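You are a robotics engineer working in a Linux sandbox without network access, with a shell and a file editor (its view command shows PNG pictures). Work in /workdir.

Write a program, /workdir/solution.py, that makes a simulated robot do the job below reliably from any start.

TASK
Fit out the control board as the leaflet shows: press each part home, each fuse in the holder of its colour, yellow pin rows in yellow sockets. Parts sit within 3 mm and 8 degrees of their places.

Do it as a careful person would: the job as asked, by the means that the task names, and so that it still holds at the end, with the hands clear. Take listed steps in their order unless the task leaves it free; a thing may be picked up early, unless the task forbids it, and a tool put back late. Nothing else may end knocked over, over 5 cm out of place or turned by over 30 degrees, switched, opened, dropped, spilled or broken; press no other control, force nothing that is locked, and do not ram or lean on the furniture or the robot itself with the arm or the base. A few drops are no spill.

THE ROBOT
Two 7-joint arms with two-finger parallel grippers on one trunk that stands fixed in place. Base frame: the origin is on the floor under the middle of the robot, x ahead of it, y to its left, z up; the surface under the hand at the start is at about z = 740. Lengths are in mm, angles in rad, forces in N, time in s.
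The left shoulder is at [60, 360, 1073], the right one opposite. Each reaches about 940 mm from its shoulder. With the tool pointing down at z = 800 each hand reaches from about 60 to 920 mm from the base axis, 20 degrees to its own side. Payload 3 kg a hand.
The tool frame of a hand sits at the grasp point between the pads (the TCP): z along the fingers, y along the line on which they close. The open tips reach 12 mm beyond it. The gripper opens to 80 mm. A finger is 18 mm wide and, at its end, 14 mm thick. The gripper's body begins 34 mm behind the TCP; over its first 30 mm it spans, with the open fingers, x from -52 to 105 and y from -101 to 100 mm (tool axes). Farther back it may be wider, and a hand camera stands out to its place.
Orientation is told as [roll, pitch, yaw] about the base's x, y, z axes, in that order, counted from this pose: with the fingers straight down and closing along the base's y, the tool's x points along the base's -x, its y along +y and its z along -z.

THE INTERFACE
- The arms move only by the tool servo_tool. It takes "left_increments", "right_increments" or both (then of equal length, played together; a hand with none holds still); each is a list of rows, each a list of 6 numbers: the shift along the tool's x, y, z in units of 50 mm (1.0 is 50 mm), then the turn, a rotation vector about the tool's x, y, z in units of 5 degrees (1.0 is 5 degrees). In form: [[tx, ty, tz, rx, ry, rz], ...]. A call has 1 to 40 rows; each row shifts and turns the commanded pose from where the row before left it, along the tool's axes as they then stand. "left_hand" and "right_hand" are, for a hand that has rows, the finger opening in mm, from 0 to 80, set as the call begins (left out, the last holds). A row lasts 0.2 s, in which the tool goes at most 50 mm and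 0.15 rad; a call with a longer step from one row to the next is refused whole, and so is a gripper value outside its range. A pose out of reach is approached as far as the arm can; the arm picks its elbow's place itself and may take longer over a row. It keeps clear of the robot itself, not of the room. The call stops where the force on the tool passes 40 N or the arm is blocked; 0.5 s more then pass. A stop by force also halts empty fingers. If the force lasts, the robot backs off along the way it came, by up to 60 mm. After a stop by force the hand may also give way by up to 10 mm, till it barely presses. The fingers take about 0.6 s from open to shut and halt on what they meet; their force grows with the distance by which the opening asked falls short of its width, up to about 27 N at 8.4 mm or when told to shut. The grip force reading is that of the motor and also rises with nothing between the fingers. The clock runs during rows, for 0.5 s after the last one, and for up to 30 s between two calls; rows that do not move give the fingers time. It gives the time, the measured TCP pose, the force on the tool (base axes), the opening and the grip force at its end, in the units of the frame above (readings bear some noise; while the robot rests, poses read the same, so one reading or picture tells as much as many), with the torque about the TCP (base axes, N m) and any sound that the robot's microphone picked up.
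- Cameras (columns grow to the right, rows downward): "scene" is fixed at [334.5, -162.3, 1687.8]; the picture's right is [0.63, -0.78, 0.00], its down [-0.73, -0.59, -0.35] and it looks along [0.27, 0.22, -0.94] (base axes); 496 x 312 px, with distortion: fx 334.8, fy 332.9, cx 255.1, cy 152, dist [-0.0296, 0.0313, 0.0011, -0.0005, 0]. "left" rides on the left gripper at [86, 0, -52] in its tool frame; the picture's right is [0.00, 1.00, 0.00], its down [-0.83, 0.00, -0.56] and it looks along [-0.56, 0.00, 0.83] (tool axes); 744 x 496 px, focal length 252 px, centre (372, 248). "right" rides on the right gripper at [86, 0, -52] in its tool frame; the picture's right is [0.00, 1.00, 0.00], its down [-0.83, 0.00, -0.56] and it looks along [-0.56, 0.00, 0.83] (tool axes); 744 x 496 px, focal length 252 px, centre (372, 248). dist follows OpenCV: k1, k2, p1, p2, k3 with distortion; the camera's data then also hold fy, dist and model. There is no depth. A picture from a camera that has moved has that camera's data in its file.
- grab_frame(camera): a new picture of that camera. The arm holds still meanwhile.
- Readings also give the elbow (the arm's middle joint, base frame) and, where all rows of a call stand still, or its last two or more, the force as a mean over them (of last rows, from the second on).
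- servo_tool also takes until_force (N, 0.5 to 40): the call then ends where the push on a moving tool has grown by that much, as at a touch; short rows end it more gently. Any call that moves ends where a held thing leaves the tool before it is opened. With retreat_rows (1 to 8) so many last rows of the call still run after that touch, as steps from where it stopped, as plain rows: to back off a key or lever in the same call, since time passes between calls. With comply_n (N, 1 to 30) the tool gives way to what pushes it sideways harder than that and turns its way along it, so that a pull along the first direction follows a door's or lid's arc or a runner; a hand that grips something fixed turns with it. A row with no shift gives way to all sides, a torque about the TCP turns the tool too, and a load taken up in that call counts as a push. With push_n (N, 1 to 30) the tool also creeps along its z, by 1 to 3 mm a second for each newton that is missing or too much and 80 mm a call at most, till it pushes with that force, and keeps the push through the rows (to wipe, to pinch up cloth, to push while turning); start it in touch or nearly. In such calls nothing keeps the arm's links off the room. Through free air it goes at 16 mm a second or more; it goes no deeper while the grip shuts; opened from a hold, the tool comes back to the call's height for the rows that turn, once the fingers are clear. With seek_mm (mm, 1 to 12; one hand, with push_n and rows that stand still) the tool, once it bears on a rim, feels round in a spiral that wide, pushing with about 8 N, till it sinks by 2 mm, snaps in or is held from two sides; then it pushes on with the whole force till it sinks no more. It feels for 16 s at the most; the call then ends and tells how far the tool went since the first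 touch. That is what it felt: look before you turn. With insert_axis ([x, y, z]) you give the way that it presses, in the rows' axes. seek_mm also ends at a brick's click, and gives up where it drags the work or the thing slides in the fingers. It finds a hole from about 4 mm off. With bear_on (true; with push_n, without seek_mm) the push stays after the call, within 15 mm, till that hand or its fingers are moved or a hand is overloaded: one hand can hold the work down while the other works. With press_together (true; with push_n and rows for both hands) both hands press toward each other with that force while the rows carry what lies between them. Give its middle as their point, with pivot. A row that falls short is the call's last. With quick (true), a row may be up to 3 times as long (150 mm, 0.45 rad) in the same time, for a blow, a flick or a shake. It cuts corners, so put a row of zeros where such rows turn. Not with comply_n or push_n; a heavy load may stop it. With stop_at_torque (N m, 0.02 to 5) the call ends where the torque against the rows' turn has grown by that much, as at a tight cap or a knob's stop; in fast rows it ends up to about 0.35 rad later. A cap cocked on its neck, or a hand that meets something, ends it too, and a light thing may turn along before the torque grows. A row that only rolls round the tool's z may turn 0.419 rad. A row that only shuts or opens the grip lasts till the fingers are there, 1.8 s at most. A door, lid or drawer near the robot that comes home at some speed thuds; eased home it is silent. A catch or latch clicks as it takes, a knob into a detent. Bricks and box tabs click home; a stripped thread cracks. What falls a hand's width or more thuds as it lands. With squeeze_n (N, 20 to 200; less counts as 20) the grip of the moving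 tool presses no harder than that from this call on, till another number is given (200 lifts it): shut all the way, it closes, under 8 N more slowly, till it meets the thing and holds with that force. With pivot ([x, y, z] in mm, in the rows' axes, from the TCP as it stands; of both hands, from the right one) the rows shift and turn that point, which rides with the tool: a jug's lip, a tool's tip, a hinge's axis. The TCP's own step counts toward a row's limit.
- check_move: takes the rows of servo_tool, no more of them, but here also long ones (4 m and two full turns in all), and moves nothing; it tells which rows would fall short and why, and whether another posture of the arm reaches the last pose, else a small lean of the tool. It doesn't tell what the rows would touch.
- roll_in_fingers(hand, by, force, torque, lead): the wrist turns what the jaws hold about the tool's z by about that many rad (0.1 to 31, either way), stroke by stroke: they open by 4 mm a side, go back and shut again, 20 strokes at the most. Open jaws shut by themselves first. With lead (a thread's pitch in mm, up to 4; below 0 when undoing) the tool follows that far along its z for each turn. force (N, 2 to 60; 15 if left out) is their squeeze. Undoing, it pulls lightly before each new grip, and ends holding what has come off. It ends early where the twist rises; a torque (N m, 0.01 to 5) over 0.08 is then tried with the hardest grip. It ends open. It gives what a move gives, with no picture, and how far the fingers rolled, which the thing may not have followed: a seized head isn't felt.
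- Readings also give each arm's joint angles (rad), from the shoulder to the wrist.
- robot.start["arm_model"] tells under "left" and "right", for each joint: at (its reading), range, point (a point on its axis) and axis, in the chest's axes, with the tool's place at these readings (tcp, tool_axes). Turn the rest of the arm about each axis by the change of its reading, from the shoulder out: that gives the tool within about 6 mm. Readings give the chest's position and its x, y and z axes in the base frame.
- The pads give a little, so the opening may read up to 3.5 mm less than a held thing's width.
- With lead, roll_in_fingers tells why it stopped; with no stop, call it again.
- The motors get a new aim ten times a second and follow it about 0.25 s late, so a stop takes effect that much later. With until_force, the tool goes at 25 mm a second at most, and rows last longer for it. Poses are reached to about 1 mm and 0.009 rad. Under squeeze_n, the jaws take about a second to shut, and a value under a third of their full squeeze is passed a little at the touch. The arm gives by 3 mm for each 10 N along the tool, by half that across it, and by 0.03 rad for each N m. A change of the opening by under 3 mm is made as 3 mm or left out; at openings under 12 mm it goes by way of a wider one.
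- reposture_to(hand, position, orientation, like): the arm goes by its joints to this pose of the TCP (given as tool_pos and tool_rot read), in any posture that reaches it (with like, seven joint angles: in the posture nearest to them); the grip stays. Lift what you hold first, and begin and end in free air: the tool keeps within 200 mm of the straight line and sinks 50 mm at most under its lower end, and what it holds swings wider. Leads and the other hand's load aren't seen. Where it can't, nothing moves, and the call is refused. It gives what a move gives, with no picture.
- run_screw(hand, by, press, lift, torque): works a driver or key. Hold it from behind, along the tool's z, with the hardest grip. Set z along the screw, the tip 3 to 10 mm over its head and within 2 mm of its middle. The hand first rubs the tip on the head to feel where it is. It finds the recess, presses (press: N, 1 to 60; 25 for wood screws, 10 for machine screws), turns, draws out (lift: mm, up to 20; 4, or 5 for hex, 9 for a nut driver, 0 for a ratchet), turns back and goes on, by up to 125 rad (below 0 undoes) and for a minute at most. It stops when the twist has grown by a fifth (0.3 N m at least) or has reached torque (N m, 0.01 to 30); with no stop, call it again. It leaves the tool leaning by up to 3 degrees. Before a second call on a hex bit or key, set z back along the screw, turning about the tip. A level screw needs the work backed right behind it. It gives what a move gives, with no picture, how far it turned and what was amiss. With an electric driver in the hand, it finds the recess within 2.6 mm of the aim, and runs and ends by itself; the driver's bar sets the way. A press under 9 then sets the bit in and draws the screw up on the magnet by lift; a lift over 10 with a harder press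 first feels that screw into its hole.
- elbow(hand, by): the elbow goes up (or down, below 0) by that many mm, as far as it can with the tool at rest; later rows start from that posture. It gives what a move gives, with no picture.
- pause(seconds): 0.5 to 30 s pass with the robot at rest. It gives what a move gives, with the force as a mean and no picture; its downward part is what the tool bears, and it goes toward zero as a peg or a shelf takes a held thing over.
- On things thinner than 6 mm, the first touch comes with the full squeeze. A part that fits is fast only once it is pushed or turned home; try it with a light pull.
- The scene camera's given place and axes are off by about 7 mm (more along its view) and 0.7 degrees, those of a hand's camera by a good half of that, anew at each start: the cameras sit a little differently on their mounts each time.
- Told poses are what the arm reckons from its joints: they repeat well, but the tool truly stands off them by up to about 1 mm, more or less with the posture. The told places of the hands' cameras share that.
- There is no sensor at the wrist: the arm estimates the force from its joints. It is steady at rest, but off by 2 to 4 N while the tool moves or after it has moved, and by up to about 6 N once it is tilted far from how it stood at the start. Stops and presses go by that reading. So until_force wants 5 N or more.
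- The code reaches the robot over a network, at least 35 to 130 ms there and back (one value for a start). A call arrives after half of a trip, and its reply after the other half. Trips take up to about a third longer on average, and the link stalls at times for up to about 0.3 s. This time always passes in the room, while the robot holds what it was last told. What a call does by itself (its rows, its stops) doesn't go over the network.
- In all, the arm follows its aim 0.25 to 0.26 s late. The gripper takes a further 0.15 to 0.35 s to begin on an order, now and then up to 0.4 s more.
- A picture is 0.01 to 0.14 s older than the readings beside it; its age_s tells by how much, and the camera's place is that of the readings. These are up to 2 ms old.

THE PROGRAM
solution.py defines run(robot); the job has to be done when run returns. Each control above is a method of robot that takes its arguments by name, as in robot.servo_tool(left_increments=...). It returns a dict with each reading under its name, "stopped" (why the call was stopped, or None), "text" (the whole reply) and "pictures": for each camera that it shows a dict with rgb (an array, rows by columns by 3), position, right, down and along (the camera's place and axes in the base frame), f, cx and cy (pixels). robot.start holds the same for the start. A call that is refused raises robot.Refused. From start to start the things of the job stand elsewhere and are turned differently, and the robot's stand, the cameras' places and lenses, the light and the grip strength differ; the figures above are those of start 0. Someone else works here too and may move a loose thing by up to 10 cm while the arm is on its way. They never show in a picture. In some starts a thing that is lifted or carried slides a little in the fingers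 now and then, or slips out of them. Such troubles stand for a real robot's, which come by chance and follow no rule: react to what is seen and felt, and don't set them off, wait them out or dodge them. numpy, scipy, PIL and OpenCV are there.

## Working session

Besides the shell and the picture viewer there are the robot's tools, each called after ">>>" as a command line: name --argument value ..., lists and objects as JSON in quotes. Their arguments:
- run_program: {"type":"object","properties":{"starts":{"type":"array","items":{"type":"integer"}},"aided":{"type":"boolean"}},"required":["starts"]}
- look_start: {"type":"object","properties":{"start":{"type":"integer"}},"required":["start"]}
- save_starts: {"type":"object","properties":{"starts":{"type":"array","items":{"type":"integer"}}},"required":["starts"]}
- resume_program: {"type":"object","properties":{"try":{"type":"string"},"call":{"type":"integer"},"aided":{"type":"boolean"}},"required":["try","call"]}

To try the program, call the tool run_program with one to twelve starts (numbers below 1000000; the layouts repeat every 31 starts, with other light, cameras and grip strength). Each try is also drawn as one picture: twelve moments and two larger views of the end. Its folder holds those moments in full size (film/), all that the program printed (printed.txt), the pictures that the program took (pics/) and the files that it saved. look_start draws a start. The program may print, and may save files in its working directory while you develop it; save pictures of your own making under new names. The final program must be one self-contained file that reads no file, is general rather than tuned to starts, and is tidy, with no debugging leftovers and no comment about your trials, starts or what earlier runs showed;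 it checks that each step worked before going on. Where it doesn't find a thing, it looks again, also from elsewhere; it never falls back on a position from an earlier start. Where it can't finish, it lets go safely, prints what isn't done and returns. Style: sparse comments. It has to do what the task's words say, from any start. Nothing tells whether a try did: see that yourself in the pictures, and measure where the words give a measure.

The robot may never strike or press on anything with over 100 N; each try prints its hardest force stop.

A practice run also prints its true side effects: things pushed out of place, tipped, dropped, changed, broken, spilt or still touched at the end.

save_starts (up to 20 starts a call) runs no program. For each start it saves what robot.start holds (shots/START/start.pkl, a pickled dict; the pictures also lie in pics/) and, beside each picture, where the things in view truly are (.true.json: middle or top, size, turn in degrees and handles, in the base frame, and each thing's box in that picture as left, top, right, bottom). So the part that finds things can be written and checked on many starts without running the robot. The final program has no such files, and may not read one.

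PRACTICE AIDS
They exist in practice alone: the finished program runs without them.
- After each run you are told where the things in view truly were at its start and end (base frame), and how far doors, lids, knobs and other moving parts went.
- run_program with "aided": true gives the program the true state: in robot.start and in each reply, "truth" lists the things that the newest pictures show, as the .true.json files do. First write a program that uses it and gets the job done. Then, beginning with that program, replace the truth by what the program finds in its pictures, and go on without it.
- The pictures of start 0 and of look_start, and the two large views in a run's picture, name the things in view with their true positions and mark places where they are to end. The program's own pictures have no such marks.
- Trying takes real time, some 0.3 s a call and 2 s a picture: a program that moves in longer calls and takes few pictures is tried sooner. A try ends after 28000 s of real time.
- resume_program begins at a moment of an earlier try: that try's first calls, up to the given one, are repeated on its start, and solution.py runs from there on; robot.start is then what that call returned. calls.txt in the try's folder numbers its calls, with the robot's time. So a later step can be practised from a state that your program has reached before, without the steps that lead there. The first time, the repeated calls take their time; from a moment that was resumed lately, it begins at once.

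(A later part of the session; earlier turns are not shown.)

```bash
cd /workdir; cat > ortho.py <<'E'
import pickle,json,cv2,numpy as np
def proj(p,X):
    d=X-p['position']
    x,y,z=d@p['right'],d@p['down'],d@p['along']
    x,y=x/z,y/z
    if 'dist' in p:
        k1,k2,p1,p2,k3=p['dist'];r2=x*x+y*y;k=1+k1*r2+k2*r2*r2
        x,y=x*k+2*p1*x*y+p2*(r2+2*x*x),y*k+p1*(r2+2*y*y)+2*p2*x*y
    return p['f']*x+p['cx'],p.get('fy',p['f'])*y+p['cy']
ims=[]
for s in range(20):
    st=pickle.load(open(f'shots/{s}/start.pkl','rb'))
    c=[t for t in json.load(open(f'shots/{s}/pics/000_scene.true.json'))['things'] if t['name']=='control board'][0]['centre']
    xs=c[0]+80-np.arange(0,160,.6);ys=c[1]+110-np.arange(0,220,.6)
    X=np.stack(list(np.meshgrid(xs,ys,indexing='ij'))+[np.full((len(xs),len(ys)),768.)],-1)
    p=st['pictures']['left' if c[1]>-50 else 'right']
    u,v=proj(p,X)
    ims.append(cv2.remap(p['rgb'],u.astype('f4'),v.astype('f4'),cv2.INTER_CUBIC)[...,::-1])
cv2.imwrite('v/a.png',np.vstack([np.hstack(ims[i:i+4]) for i in range(0,20,4)]))
E
python3 ortho.py
```

```text
(no output)
```

View /workdir/v/a.png

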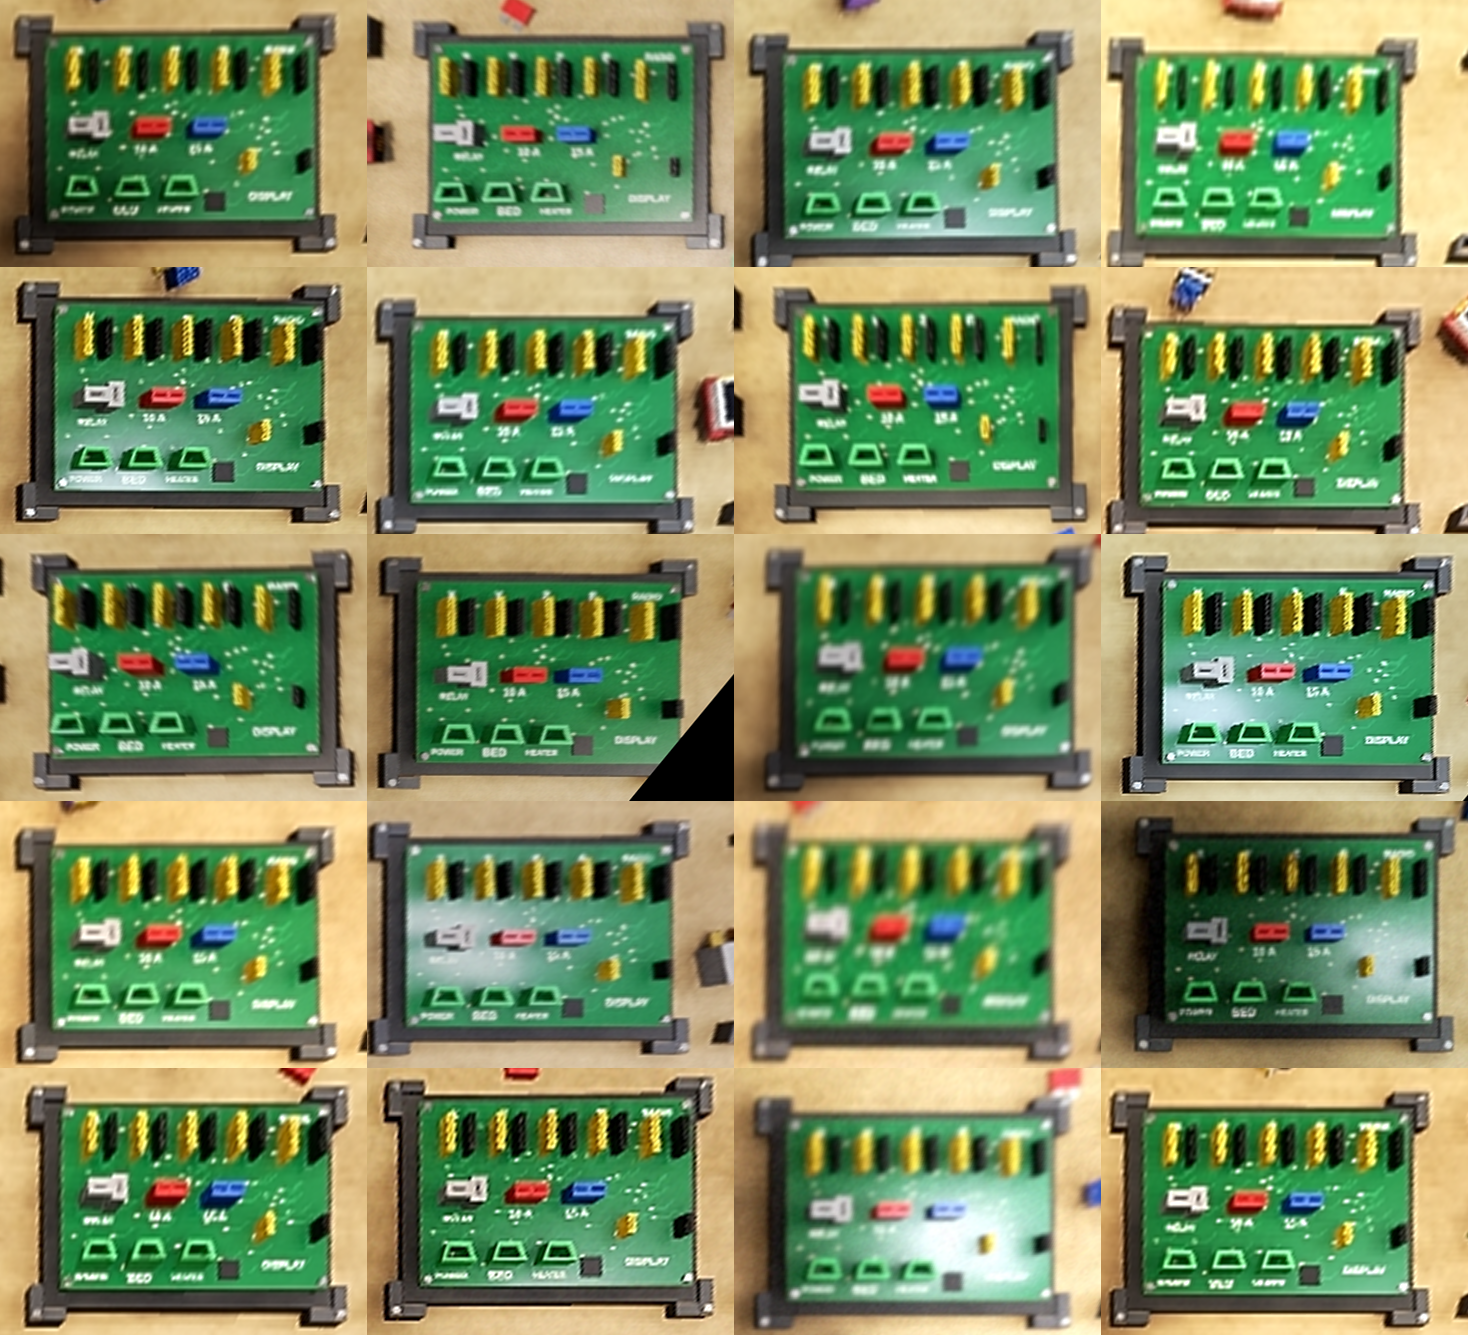

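```bash
cd /workdir; mkdir -p dev; cat > dev/base.py <<'E'
import numpy as np, cv2, pickle, time
from scipy.spatial.transform import Rotation as Rot
np.set_printoptions(precision=2,suppress=True,linewidth=160)
R0=np.diag([-1.,1,-1])
def rv(v): return Rot.from_rotvec(np.asarray(v,float)).as_matrix()
def rx(d): return rv([np.radians(d),0,0])
def ry(d): return rv([0,np.radians(d),0])
def rz(d): return rv([0,0,np.radians(d)])
def T(R=np.eye(3),p=(0,0,0)):
    M=np.eye(4);M[:3,:3]=R;M[:3,3]=p;return M
def pose(r,h): return T(Rot.from_euler('xyz',r[h+'_tool_rot']).as_matrix()@R0,r[h+'_tool_pos'])
def rows(A,B,step=40.,turn=.13,n=None):
    w=Rot.from_matrix(A[:3,:3].T@B[:3,:3]).as_rotvec();d=B[:3,3]-A[:3,3]
    n=n or max(1,int(np.ceil(max(np.linalg.norm(d)/step,np.linalg.norm(w)/turn))))
    return [list((A[:3,:3]@rv(w*i/n)).T@d/n/50)+list(np.degrees(w/n)/5) for i in range(n)]
class X:
    def __init__(s,robot):
        s.r=robot;s.last=robot.start;s.log=[]
    def P(s,h): return pose(s.last,h)
    def go(s,h,B,hand=None,step=40.,turn=.13,**k):
        rr=rows(s.P(h),B,step,turn)
        for i in range(0,len(rr),40):
            a={h+'_increments':rr[i:i+40]}
            if hand is not None:a[h+'_hand']=hand
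            s.last=s.r.servo_tool(**a,**k)
        E=np.linalg.inv(B)@s.P(h)
        print(h,'go',B[:3,3],'err',s.P(h)[:3,3]-B[:3,3],np.degrees(Rot.from_matrix(E[:3,:3]).as_rotvec()),s.last['stopped'],'F',s.last[h+'_contact_force'],'w',s.last[h+'_gripper_width'],s.last[h+'_grasp_force'],'q',s.last[h+'_joint angles'],'t',s.last['t'])
        return s.last
    def grip(s,h,w,**k):
        s.last=s.r.servo_tool(**{h+'_increments':[[0]*6],h+'_hand':w},**k)
        print(h,'grip',w,s.last[h+'_gripper_width'],s.last[h+'_grasp_force'],s.last[h+'_contact_force'],s.last['stopped'],'t',s.last['t'])
    def shot(s,c,tag=''):
        r=s.r.grab_frame(camera=c);p=dict(r['pictures'][c]);p['tag']=tag;p['cam']=c
        p['read']={k:v for k,v in s.last.items() if k not in('pictures','truth','text')};p['truth']=r.get('truth')
        s.log.append(p);return p
    def save(s,n='log.pkl'): pickle.dump(s.log,open(n,'wb'))
CAMP=np.array([86.,0,-52]);CAMR=np.array([[0,1,0],[-.8273,0,-.5617],[-.5617,0,.8273]]).T
def view(target,dist,yaw=0,tilt=0):
    R=rz(yaw)@ry(tilt)@R0
    return T(R,np.array(target)-R@CAMR[:,2]*dist-R@CAMP)
E
cat > dev/e1.py <<'E'
def run(robot):
    x=X(robot)
    print([a for a in dir(robot) if not a.startswith('__')])
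    tr=robot.start['truth']
    print(type(tr),str(tr)[:600])
    r=x.go('right',T(R0,[560,-200,1000]))
    print(r['text'],r.keys(),r['pictures'].keys())
    g=robot.grab_frame(camera='right');print(g.keys(),g['text'])
    # leaflet
    for y in (-100,-190,-280):
      for z,xx in ((930,680),(860,660)):
        x.go('right',T(ry(-25)@R0,[xx+40,y,z]));x.shot('right','leaf')
    c=np.array([605,-90,765.])
    x.go('right',T(R0,[605,-90,900]))
    for d,t,yw,o in ((170,15,0,(0,0,0)),(140,0,0,(0,0,0)),(120,0,0,(0,40,0)),(120,0,0,(0,-40,0)),(130,0,0,(30,40,0)),(130,0,0,(30,-40,0)),(150,0,60,(0,0,0)),(150,0,-60,(0,0,0))):
        x.go('right',view(c+o,d,yw,t));x.shot('right','board')
    x.save()
E
cat dev/base.py dev/e1.py > solution.py
```

```text
(no output)
```

>>> run_program --starts '[1]' --aided true

```text
start 1: the program ran to its end; ended at 27 s after 31 calls; force stops 0; side effects: none; picture: runs/004_start1/film.png
truly, at the start (base frame, mm): stepper driver middle [727.0, 151.0, 748.0], turned -173.0 degrees; stepper driver middle [730.0, -127.0, 751.0], turned -10.0 degrees; stepper driver middle [752.0, 77.0, 747.0], turned 73.0 degrees; stepper driver middle [743.0, 16.0, 747.0], turned 130.0 degrees; radio module middle [622.0, 160.0, 762.0], turned 180.0 degrees; display module middle [600.0, 45.0, 765.0], turned -90.0 degrees; red blade fuse middle [683.0, -54.0, 756.0], turned 59.0 degrees; blue blade fuse middle [531.0, -414.0, 742.0], turned 151.0 degrees; heater relay middle [457.0, -61.0, 751.0], turned -5.0 degrees; terminal plug middle [527.0, -202.0, 760.0], turned -95.0 degrees; terminal plug middle [639.0, -283.0, 760.0], turned 69.0 degrees; terminal plug middle [493.0, -396.0, 746.0], turned 144.0 degrees; control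 board middle [605.0, -90.0, 765.0], turned -90.0 degrees; controller leaflet middle [860.0, -183.0, 873.0], turned -88.0 degrees; control kit board middle [605.0, -90.0, 753.0], turned -90.0 degrees; teal t-shirt middle [592.0, -583.0, 784.0], its own corners (two of the hem, then the upper outer ends) [[601.0, -677.0, 743.0], [573.0, -573.0, 742.0], [721.0, -664.0, 752.0], [533.0, -652.0, 741.0]], the middle of its top edge [625.0, -473.0, 745.0], 12% lying open
truly, at the end (base frame, mm): stepper driver middle [727.0, 151.0, 748.0], turned -173.0 degrees; stepper driver middle [730.0, -127.0, 751.0], turned -10.0 degrees; stepper driver middle [752.0, 77.0, 747.0], turned 73.0 degrees; stepper driver middle [743.0, 16.0, 747.0], turned 130.0 degrees; radio module middle [622.0, 160.0, 762.0], turned 180.0 degrees; display module middle [600.0, 45.0, 765.0], turned -90.0 degrees; red blade fuse middle [683.0, -54.0, 756.0], turned 59.0 degrees; heater relay middle [457.0, -61.0, 751.0], turned -5.0 degrees; terminal plug middle [527.0, -202.0, 760.0], turned -95.0 degrees; terminal plug middle [639.0, -283.0, 760.0], turned 69.0 degrees; terminal plug middle [493.0, -396.0, 746.0], turned 144.0 degrees; control board middle [605.0, -90.0, 765.0], turned -90.0 degrees; control kit board middle [605.0, -90.0, 753.0], turned -90.0 degrees; controller leaflet middle [860.0, -183.0, 873.0], turned -88.0 degrees
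]) taken
right go [ 720. -100.  930.] err [-0.7  0.2 -1.1] [0.1  0.19 0.21] None F [0.6, 0.1, 0.9] w 80.1 0.0 q [0.382, 0.506, -0.007, 1.871, -0.41, 0.387, 0.73] t 3.2
right go [ 700. -100.  860.] err [ 0.7 -0.7  0.8] [-0.35 -0.1  -0.26] None F [1.2, 0.3, 1.0] w 80.1 0.1 q [0.443, 0.599, -0.084, 1.927, -0.482, 0.234, 0.826] t 4.4
right go [ 720. -190.  930.] err [-0.7  0.6 -0.5] [-0.11  0.08  0.  ] None F [0.7, 1.5, 0.6] w 80.1 0.1 q [0.213, 0.435, 0.028, 2.002, -0.374, 0.3, 0.571] t 5.7
right go [ 700. -190.  860.] err [ 1.2 -0.9  0.8] [ 0.05 -0.1   0.1 ] None F [0.9, 0.3, 1.9] w 80.1 0.0 q [0.298, 0.538, -0.077, 2.051, -0.456, 0.143, 0.681] t 6.8
right go [ 720. -280.  930.] err [ 0.   1.  -0.4] [-0.11  0.13  0.  ] None F [0.4, 0.6, 0.6] w 80.1 0.1 q [0.0, 0.396, 0.105, 2.079, -0.316, 0.246, 0.377] t 8.1
right go [ 700. -280.  860.] err [-0.3 -0.8 -0.2] [0.05 0.02 0.1 ] None F [1.8, 0.4, 0.7] w 80.1 0.0 q [0.093, 0.501, -0.012, 2.135, -0.396, 0.077, 0.473] t 9.4
right go [605. -90. 900.] err [-0.4  0.3 -1.1] [ 0.74 -0.23 -0.11] None F [-0.1, 0.7, 1.9] w 80.1 0.0 q [0.246, 0.41, 0.227, 1.993, -0.15, 0.754, 0.562] t 11.3
right go [618.78 -90.   853.08] err [-0.38  0.2  -0.18] [-0.43  0.41  0.11] None F [0.4, 1.6, 1.4] w 80.1 0.0 q [0.171, 0.644, 0.288, 1.719, -0.065, 1.045, 0.466] t 12.5
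right go [612.36 -90.   828.82] err [ 0.84  0.   -0.02] [-0.17 -0.17 -0.11] None F [1.1, 0.4, 2.1] w 80.1 0.1 q [0.237, 0.564, 0.22, 1.965, -0.197, 0.627, 0.581] t 13.8
right go [623.6  -50.   812.28] err [ 0.5  -0.2   0.32] [ 0.29 -0.11  0.  ] None F [0.6, 0.6, 1.8] w 80.1 0.1 q [0.307, 0.663, 0.206, 1.834, -0.215, 0.667, 0.641] t 14.9
right go [ 623.6  -130.    812.28] err [-0.3   2.   -0.48] [-0.11  0.17 -0.11] None F [1.2, 1.1, 1.2] w 80.1 0.1 q [0.188, 0.586, 0.201, 1.979, -0.194, 0.597, 0.517] t 16.8
right go [647.98 -50.   820.55] err [-0.08 -2.3   0.25] [ 0.   -0.34  0.  ] None F [0.5, 1.0, 1.3] w 80.1 0.0 q [0.298, 0.695, 0.201, 1.751, -0.199, 0.712, 0.604] t 18.8
right go [ 647.98 -130.    820.55] err [-0.58  0.6   0.55] [-0.23  0.11  0.17] None F [1.9, 1.2, 1.4] w 80.1 0.0 q [0.187, 0.614, 0.194, 1.894, -0.178, 0.651, 0.49] t 19.9
right go [605.87 -88.49 837.1 ] err [ 0.53 -0.91 -0.5 ] [ 0.    0.29 -0.28] None F [0.6, 0.1, 1.4] w 80.1 0.0 q [0.065, 0.569, 0.405, 1.976, -0.354, 0.67, -0.36] t 22.6
right go [605.87 -91.51 837.1 ] err [0.33 1.01 0.  ] [-0.17 -0.12  0.39] None F [0.4, -0.4, 0.9] w 80.1 0.0 q [0.433, 0.518, 0.024, 1.997, -0.023, 0.621, 1.529] t 26.8
```

```bash
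cd /workdir; ls runs/004_start1 runs/004_start1/pics | head -60; head -c 3500 runs/004_start1/printed.txt; cat runs/004_start1/calls.txt | head -8
```

```text
runs/004_start1:
calls.txt
film
film.png
log.pkl
pics
printed.txt
solution.py

runs/004_start1/pics:
000_left.json
000_left.png
000_right.json
000_right.png
000_scene.json
000_scene.png
002_right.json
002_right.png
004_right.json
004_right.png
006_right.json
006_right.png
009_right.json
009_right.png
011_right.json
011_right.png
013_right.json
013_right.png
015_right.json
015_right.png
019_right.json
019_right.png
021_right.json
021_right.png
023_right.json
023_right.png
026_right.json
026_right.png
028_right.json
028_right.png
030_right.json
030_right.png
033_right.json
033_right.png
035_right.json
035_right.png
['Refused', '_answer', '_n', 'start']
<class 'list'> [{'name': 'stepper driver', 'centre': [727.0, 151.0, 748.0], 'size': [15.0, 20.0, 22.0], 'yaw': -173.0, 'tilt': 93, 'foot_top_z': [739.0, 756.0]}, {'name': 'stepper driver', 'centre': [730.0, -127.0, 751.0], 'size': [15.0, 20.0, 22.0], 'yaw': -10.0, 'tilt': 180, 'foot_top_z': [740.0, 762.0]}, {'name': 'stepper driver', 'centre': [752.0, 77.0, 747.0], 'size': [15.0, 20.0, 22.0], 'yaw': 73.0, 'tilt': 105, 'foot_top_z': [737.0, 757.0]}, {'name': 'stepper driver', 'centre': [743.0, 16.0, 747.0], 'size': [15.0, 20.0, 22.0], 'yaw': 130.0, 'tilt': 105, 'foot_top_z': [737.0, 757.0]}, {'name': 'radio m
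right go [ 560. -200. 1000.] err [-0.3  0.5  0.6] [ 0.11 -0.11  0.  ] None F [1.6, 1.0, 1.4] w 80.1 0.0 q [0.19, 0.017, 0.122, 2.243, -0.005, 0.881, 0.316] t 1.2
t: 1.2
left_tool_pos: [493.1, 232.2, 1079.9]
left_tool_rot: [0.0, 0.002, 0.0]
left_contact_force: [-1.0, 0.3, -0.3]
left_torque: [-0.06, -0.02, 0.04]
left_gripper_width: 80.1
left_grasp_force: 0.0
left_joint angles: [0.115, -0.298, 0.161, 2.367, 0.054, 1.072, 0.244]
left_elbow: [44.1, 348.9, 1399.0]
right_tool_pos: [559.7, -199.5, 1000.6]
right_tool_rot: [-0.002, -0.002, 0.0]
right_contact_force: [1.6, 1.0, 1.4]
right_torque: [-0.34, 0.16, 0.0]
right_gripper_width: 80.1
right_grasp_force: 0.0
right_joint angles: [0.19, 0.017, 0.122, 2.243, -0.005, 0.881, 0.316]
right_elbow: [144.2, -334.1, 1388.1]
right joints allow a turn about the tool's z of: [1.745, -3.84]
chest position: [0.1, -0.2, 1072.9]
chest axes: [[1.0, 0.0, 0.0], [0.0, 1.0, 0.0001], [0.0, -0.0001, 1.0]] dict_keys(['stopped', 'text', 't', 'left_tool_pos', 'left_tool_rot', 'left_contact_force', 'left_torque', 'left_gripper_width', 'left_grasp_force', 'left_joint angles', 'left_elbow', 'right_tool_pos', 'right_tool_rot', 'right_contact_force', 'right_torque', 'right_gripper_width', 'right_grasp_force', 'right_joint angles', 'right_elbow', "right joints allow a turn about the tool's z of", 'chest position', 'chest axes', 'truth', 'pictures']) dict_keys([])
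dict_keys(['stopped', 'text', 'taken', 'truth', 'pictures']) taken
right go [ 720. -100.  930.] err [-0.7  0.2 -1.1] [0.1  0.19 0.21] None F [0.6, 0.1, 0.9] w 80.1 0.0 q [0.382, 0.506, -0.007, 1.871, -0.41, 0.387, 0.73] t 3.2
right go [ 700. -100.  860.] err [ 0.7 -0.7  0.8] [-0.35 -0.1  -0.26] None F [1.2, 0.3, 1.0] w 80.1 0.1 q [0.443, 0.599, -0.084, 1.927, -0.482, 0.234, 0.826] t 4.4
right go [ 720. -190.  930.] err [-0.7  0.6 -0.5] [-0.11  0.08  0.  ] None F [0.7, 1.5, 0.6] w 80.1 0.1 q [0.213, 0.435, 0.028, 2.002, -0.374, 0.3, 0.571] t 5.7
right go [ 700. -190.  860.] err [ 1.2 -0.9  0.8] [ 0.05 -0.1   0.1 ] None F [0.9, 0.3, 1.9] w 80.1 0.0 q [0.298, 0.538, -0.077, 2.051, -0.456, 0.143, 0.681] t 6.8
right go [ 720. -280.  930.] err [ 0.   1.  -0.4] [-0.11  0.13  0.  ] None F [0.4, 0.6, 0.6] w 80.1 0.1 q [0.0, 0.396, 0.105, 2.079, -0.316, 0.246, 0.377] t 8.1
right go [ 700. -280.  860.] err [-0.3 -0.8 -0.2] [0.05 0.02 0.1 ] None F [1.8, 0.4, 0.7] w 80.1 0.0 q [0.093, 0.501, -0.012, 2.135, -0.396, 0.077, 0.473] t 9.4
right go [605. -90. 900.] err [-0.4  0.3 -1.1] [ 0.74 -0.23 -0.11] None F [-0.1, 0.7, 1.9] w 80.1 0.0 q [0.246, 0.41, 0.227, 1.993, -0.15, 0.754, 0.562] t 11.3
right go [618.78 -90.   853.08] err [-0.38  0.2  -0.18] [-0.43  0.41  0.11] None F [0.4, 1.6, 1.4] w 80.1 0.0 q [0.171, 0.644, 0.288, 1.719, -0.065, 1.045, 0.466] t 12.5
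right go [612.36 -90.   828.82] err [ 0.84  0.   -0.02] [-0.17 -0.17 -0.11] None F 1 1.2 s servo_tool
2 1.3 s grab_frame
3 3.2 s servo_tool
4 3.3 s grab_frame
5 4.4 s servo_tool
6 4.5 s grab_frame
7 5.7 s servo_tool
8 5.8 s grab_frame
```

View /workdir/runs/004_start1/film.png

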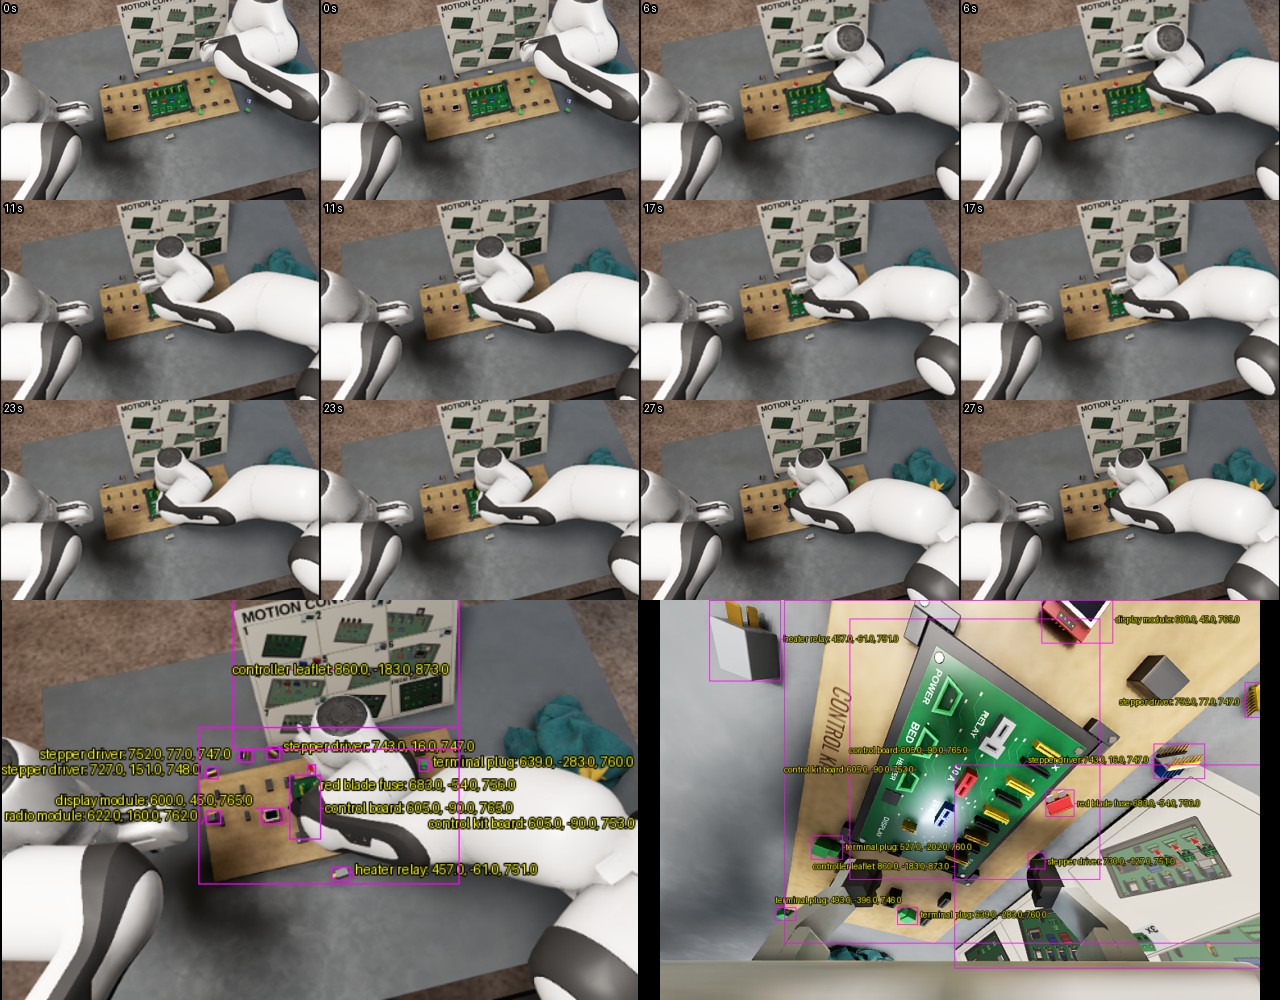

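```bash
cd /workdir; cat > mont.py <<'E'
import sys,pickle,cv2,numpy as np
run=sys.argv[1];idx=[int(a) for a in sys.argv[2].split(',')];cols=int(sys.argv[3]) if len(sys.argv)>3 else 2;sc=float(sys.argv[4]) if len(sys.argv)>4 else 1
L=pickle.load(open(run+'/log.pkl','rb'))
ims=[]
for i in idx:
    im=np.ascontiguousarray(L[i]['rgb'][::-1,::-1,::-1]);im=cv2.resize(im,(int(744*sc),int(496*sc)),interpolation=cv2.INTER_CUBIC)
    cv2.putText(im,f"{i} {L[i]['tag']}",(5,20),0,.6,(0,0,255),2);ims.append(im)
while len(ims)%cols:ims.append(ims[0]*0)
cv2.imwrite('v/a.png',np.vstack([np.hstack(ims[i:i+cols]) for i in range(0,len(ims),cols)]))
E
python3 mont.py runs/004_start1 0,1,2,3,4,5 2
```

```text
(no output)
```

View /workdir/v/a.png

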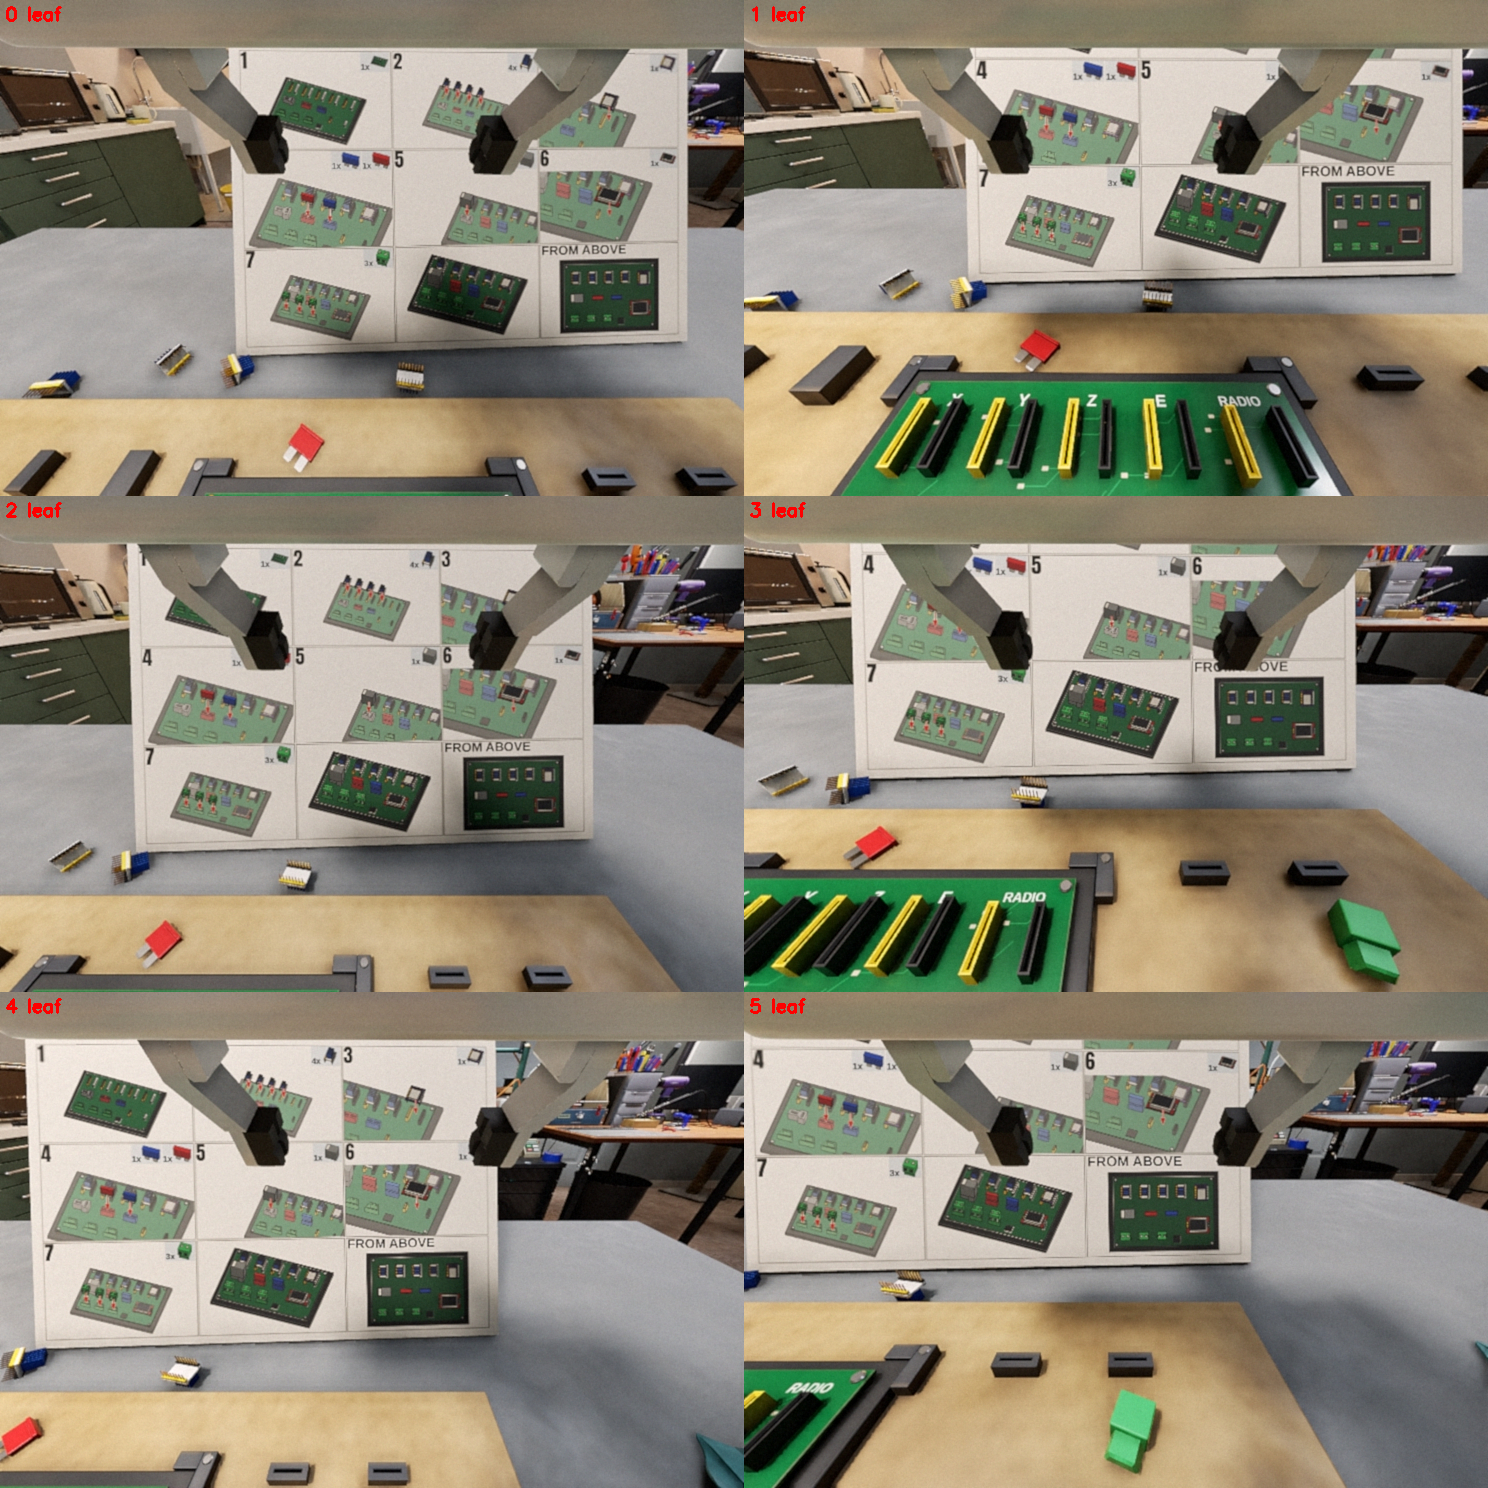

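```bash
cd /workdir; python3 mont.py runs/004_start1 6,7,8,9,12,13 2
```

```text
(no output)
```

View /workdir/v/a.png

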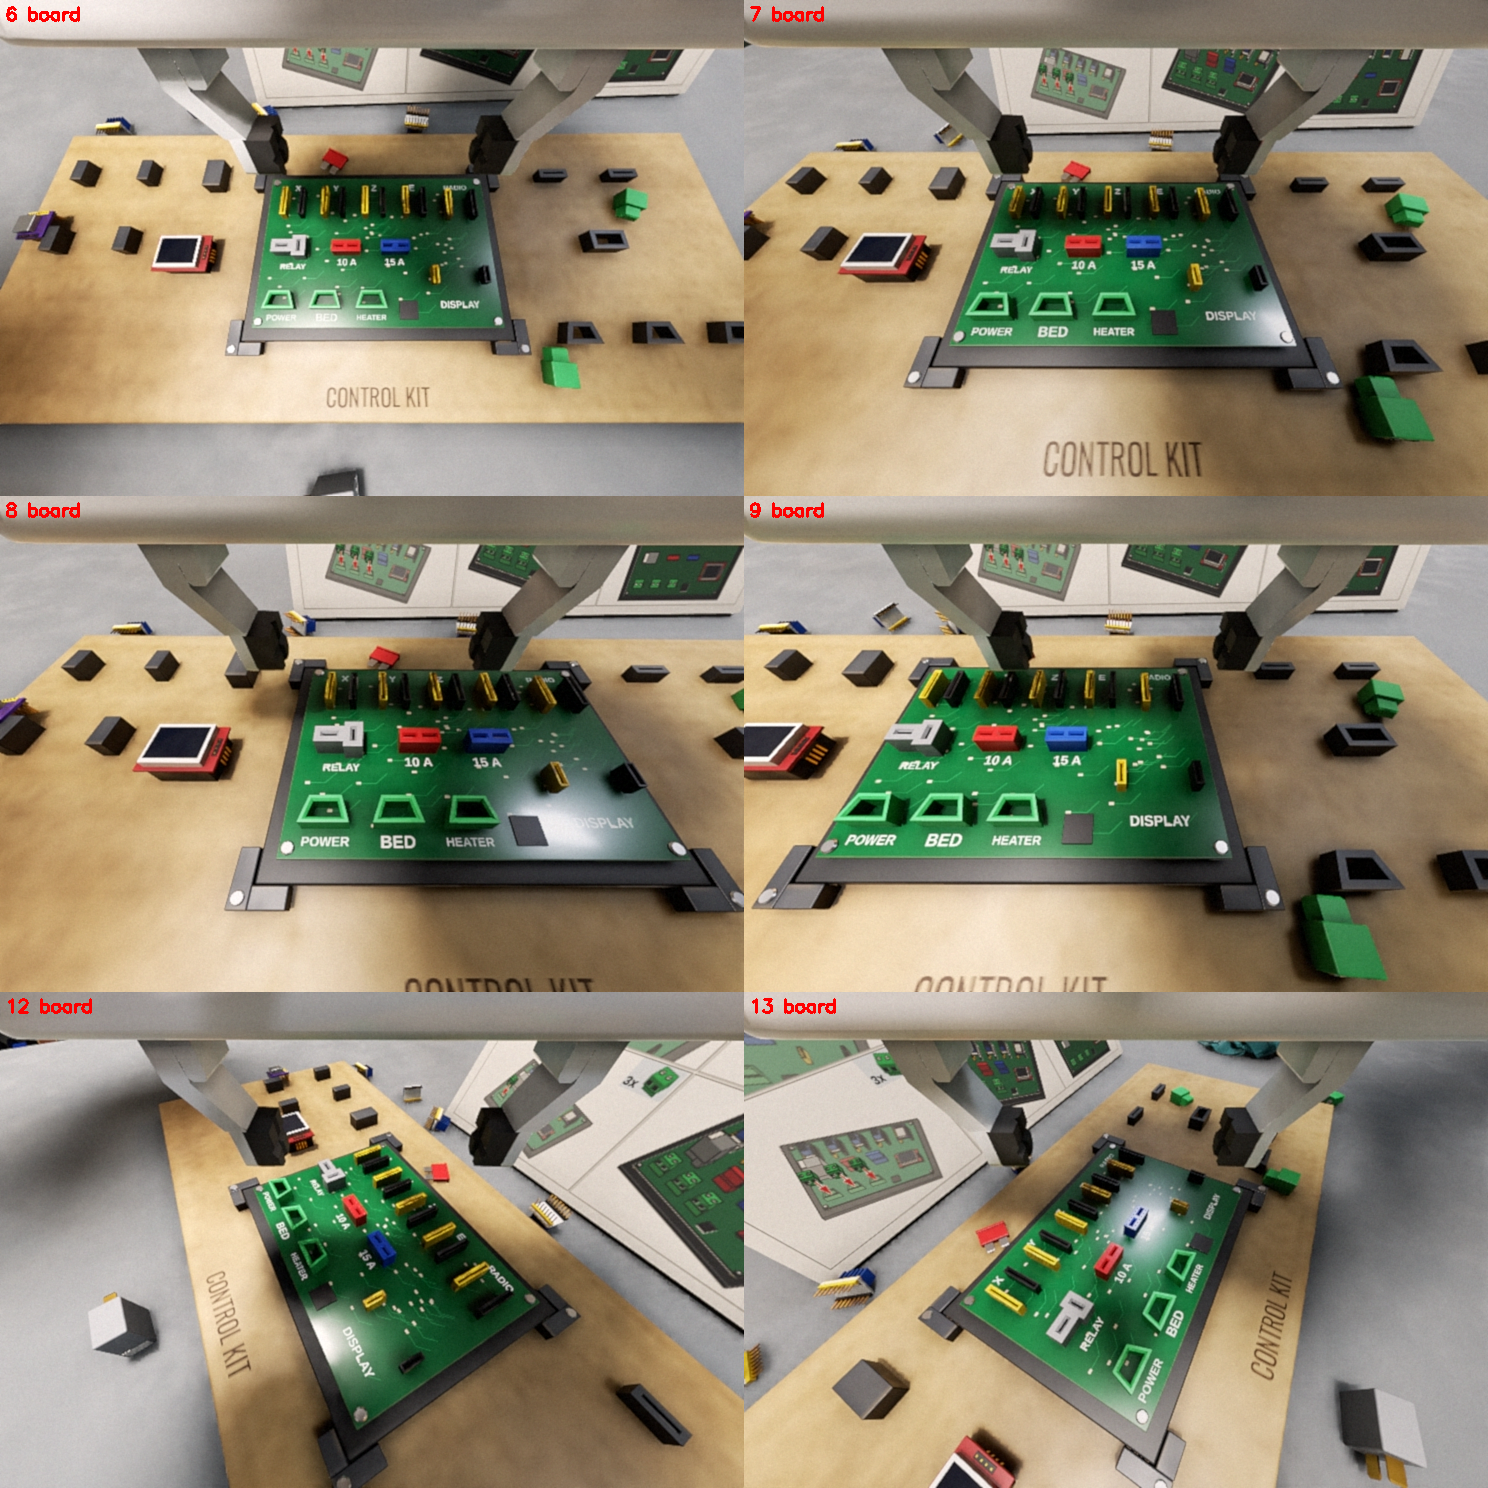

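```bash
cd /workdir; cat > dev/e2.py <<'E'
def run(robot):
    x=X(robot)
    tr=robot.start['truth']
    # gripper pictures: left looks along -y at the right hand
    x.go('right',T(R0,[520,-80,1000]),hand=30)
    Rl=rz(-90)@ry(-56)@R0
    def lookfrom(camp,R): return T(R,np.array(camp)-R@CAMP)
    x.go('left',lookfrom([520,170,1030],Rl));x.shot('left','g0');x.shot('scene','s')
    for a in (45,90,-45,-90):
        x.go('right',T(rz(a)@R0,[520,-80,1000]));x.shot('left','g%d'%a)
    x.go('right',T(rz(-90)@R0,[520,-80,1000]),hand=0);x.grip('right',0);x.shot('left','gc');x.shot('right','own')
    x.go('right',T(rz(0)@R0,[520,-80,1000]));x.shot('left','gc0')
    x.go('right',T(rz(0)@R0,[520,-300,1000]),hand=80)
    x.go('left',T(R0,[550,200,1000]))
    for t in tr:
        c=np.array(t['centre'])
        if t['name'] in('stepper driver','radio module','display module','heater relay') and c[1]>-100:
            for yw in (-50,0,50):
                x.go('left',view(c+[0,0,25],100,yw,10));x.shot('left',t['name'])
            x.go('left',T(R0,c+[-50,0,100]))
    x.save()
E
cat dev/base.py dev/e2.py > solution.py
```

```text
(no output)
```

>>> run_program --starts '[1]' --aided true

```text
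start 1: the program ran to its end; ended at 82 s after 62 calls; force stops 0; side effects: none; picture: runs/005_start1/film.png
truly, at the start (base frame, mm): stepper driver middle [727.0, 151.0, 748.0], turned -173.0 degrees; stepper driver middle [730.0, -127.0, 751.0], turned -10.0 degrees; stepper driver middle [752.0, 77.0, 747.0], turned 73.0 degrees; stepper driver middle [743.0, 16.0, 747.0], turned 130.0 degrees; radio module middle [622.0, 160.0, 762.0], turned 180.0 degrees; display module middle [600.0, 45.0, 765.0], turned -90.0 degrees; red blade fuse middle [683.0, -54.0, 756.0], turned 59.0 degrees; blue blade fuse middle [531.0, -414.0, 742.0], turned 151.0 degrees; heater relay middle [457.0, -61.0, 751.0], turned -5.0 degrees; terminal plug middle [527.0, -202.0, 760.0], turned -95.0 degrees; terminal plug middle [639.0, -283.0, 760.0], turned 69.0 degrees; terminal plug middle [493.0, -396.0, 746.0], turned 144.0 degrees; control board middle [605.0, -90.0, 765.0], turned -90.0 degrees; controller leaflet middle [860.0, -183.0, 873.0], turned -88.0 degrees; control kit board middle [605.0, -90.0, 753.0], turned -90.0 degrees; teal t-shirt middle [592.0, -583.0, 784.0], its own corners (two of the hem, then the upper outer ends) [[601.0, -677.0, 743.0], [573.0, -573.0, 742.0], [721.0, -664.0, 752.0], [533.0, -652.0, 741.0]], the middle of its top edge [625.0, -473.0, 745.0], 12% lying open
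truly, at the end (base frame, mm): stepper driver middle [727.0, 151.0, 748.0], turned -173.0 degrees; stepper driver middle [730.0, -127.0, 751.0], turned -10.0 degrees; stepper driver middle [752.0, 77.0, 747.0], turned 73.0 degrees; stepper driver middle [743.0, 16.0, 747.0], turned 130.0 degrees; radio module middle [622.0, 160.0, 762.0], turned 180.0 degrees; display module middle [600.0, 45.0, 765.0], turned -90.0 degrees; red blade fuse middle [683.0, -54.0, 756.0], turned 59.0 degrees; blue blade fuse middle [531.0, -414.0, 742.0], turned 151.0 degrees; heater relay middle [457.0, -61.0, 751.0], turned -5.0 degrees; terminal plug middle [527.0, -202.0, 760.0], turned -95.0 degrees; terminal plug middle [639.0, -283.0, 760.0], turned 69.0 degrees; terminal plug middle [493.0, -396.0, 746.0], turned 144.0 degrees; control board middle [605.0, -90.0, 765.0], turned -90.0 degrees; control kit board middle [605.0, -90.0, 753.0], turned -90.0 degrees; teal t-shirt middle [592.0, -583.0, 784.0], its own corners (two of the hem, then the upper outer ends) [[601.0, -677.0, 743.0], [573.0, -573.0, 742.0], [721.0, -664.0, 752.0], [533.0, -652.0, 741.0]], the middle of its top edge [625.0, -473.0, 745.0], 12% lying open; controller leaflet middle [885.0, -184.0, 873.0], turned -94.0 degrees
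4] t 50.4
left go [777.71  16.   797.08] err [-25.61  -6.9    9.02] [-6.29 -1.91 36.15] None F [-0.3, 1.0, 0.9] w 80.1 0.1 q [0.469, 1.379, 0.028, 0.478, -0.059, 1.426, -0.15] t 51.3
left go [765.31  42.59 797.08] err [-0.11  0.11  0.12] [ 0.19  0.03 -0.08] None F [0.5, 0.9, 1.3] w 80.1 0.0 q [0.414, 1.147, -0.047, 0.949, 0.236, 1.105, 1.155] t 54.4
left go [693.  16. 847.] err [-0.6 -0.4  0.2] [0.11 0.06 0.29] None F [-0.5, 0.6, 0.2] w 80.1 0.2 q [0.483, 0.798, 0.017, 1.463, -0.014, 0.883, 0.499] t 56.6
left go [644.31 133.41 812.08] err [-0.11 -0.11  0.32] [ 0.02  0.08 -0.09] None F [1.2, 1.4, -0.2] w 80.1 0.0 q [0.279, 0.674, 0.119, 1.766, -0.206, 0.871, -0.347] t 58.7
left go [656.71 160.   812.08] err [-0.01  0.2  -0.28] [-0.06  0.08 -0.28] None F [1.2, 1.3, 0.2] w 80.1 0.0 q [0.291, 0.682, 0.023, 1.745, 0.049, 0.883, 0.281] t 60.8
left go [644.31 186.59 812.08] err [ 0.19  0.11 -0.18] [-0.15 -0.03  0.21] None F [0.0, 0.3, -0.6] w 80.1 0.0 q [0.328, 0.602, -0.07, 1.911, 0.3, 0.728, 0.904] t 62.9
left go [572. 160. 862.] err [0.2 0.3 0.1] [0.23 0.   0.29] None F [0.1, 0.5, -0.9] w 80.1 0.1 q [0.368, 0.333, 0.002, 2.227, 0.005, 0.581, 0.363] t 65.0
left go [622.31  18.41 815.08] err [ 0.49 -0.21 -0.28] [-0.23  0.2   0.02] None F [0.7, 2.1, -0.5] w 80.1 0.0 q [0.435, 0.763, 0.147, 1.597, -0.195, 0.965, -0.197] t 67.0
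left go [634.71  45.   815.08] err [0.29 0.3  0.42] [ 0.22 -0.09 -0.62] None F [-1.3, 1.1, -0.5] w 80.1 0.1 q [0.438, 0.738, 0.052, 1.635, 0.059, 0.922, 0.45] t 69.2
left go [622.31  71.59 815.08] err [-0.51  0.21  0.02] [-0.13  0.2   0.09] None F [0.7, 1.1, -0.8] w 80.1 0.0 q [0.487, 0.637, -0.044, 1.843, 0.3, 0.73, 1.089] t 71.4
left go [550.  45. 865.] err [-0.4  0.3 -0.7] [-0.11 -0.17  0.17] None F [-0.4, 2.2, -0.1] w 80.1 0.0 q [0.552, 0.403, 0.021, 2.103, -0.019, 0.634, 0.581] t 73.5
left go [479.31 -87.59 801.08] err [ 0.29 -0.11  1.02] [-0.23 -0.09  0.02] None F [-1.5, 1.8, -0.4] w 80.1 0.0 q [0.654, 0.672, 0.18, 1.806, -0.169, 0.85, 0.054] t 75.5
left go [491.71 -61.   801.08] err [ 0.19  0.4  -0.88] [ 0.07  0.2  -0.39] None F [0.1, 2.0, -0.6] w 80.1 0.1 q [0.661, 0.628, 0.091, 1.894, 0.096, 0.756, 0.67] t 77.6
left go [479.31 -34.41 801.08] err [ 0.39 -0.19  0.22] [ 0.07  0.2  -0.08] None F [-0.6, 0.4, 0.1] w 80.1 0.3 q [0.733, 0.531, 0.003, 2.103, 0.356, 0.527, 1.3] t 79.8
left go [407. -61. 851.] err [ 0.3  0.3 -0.3] [-0.29 -0.17  0.57] None F [0.8, 1.3, 0.4] w 80.1 0.1 q [0.843, 0.351, 0.037, 2.238, -0.033, 0.555, 0.897] t 81.9
```

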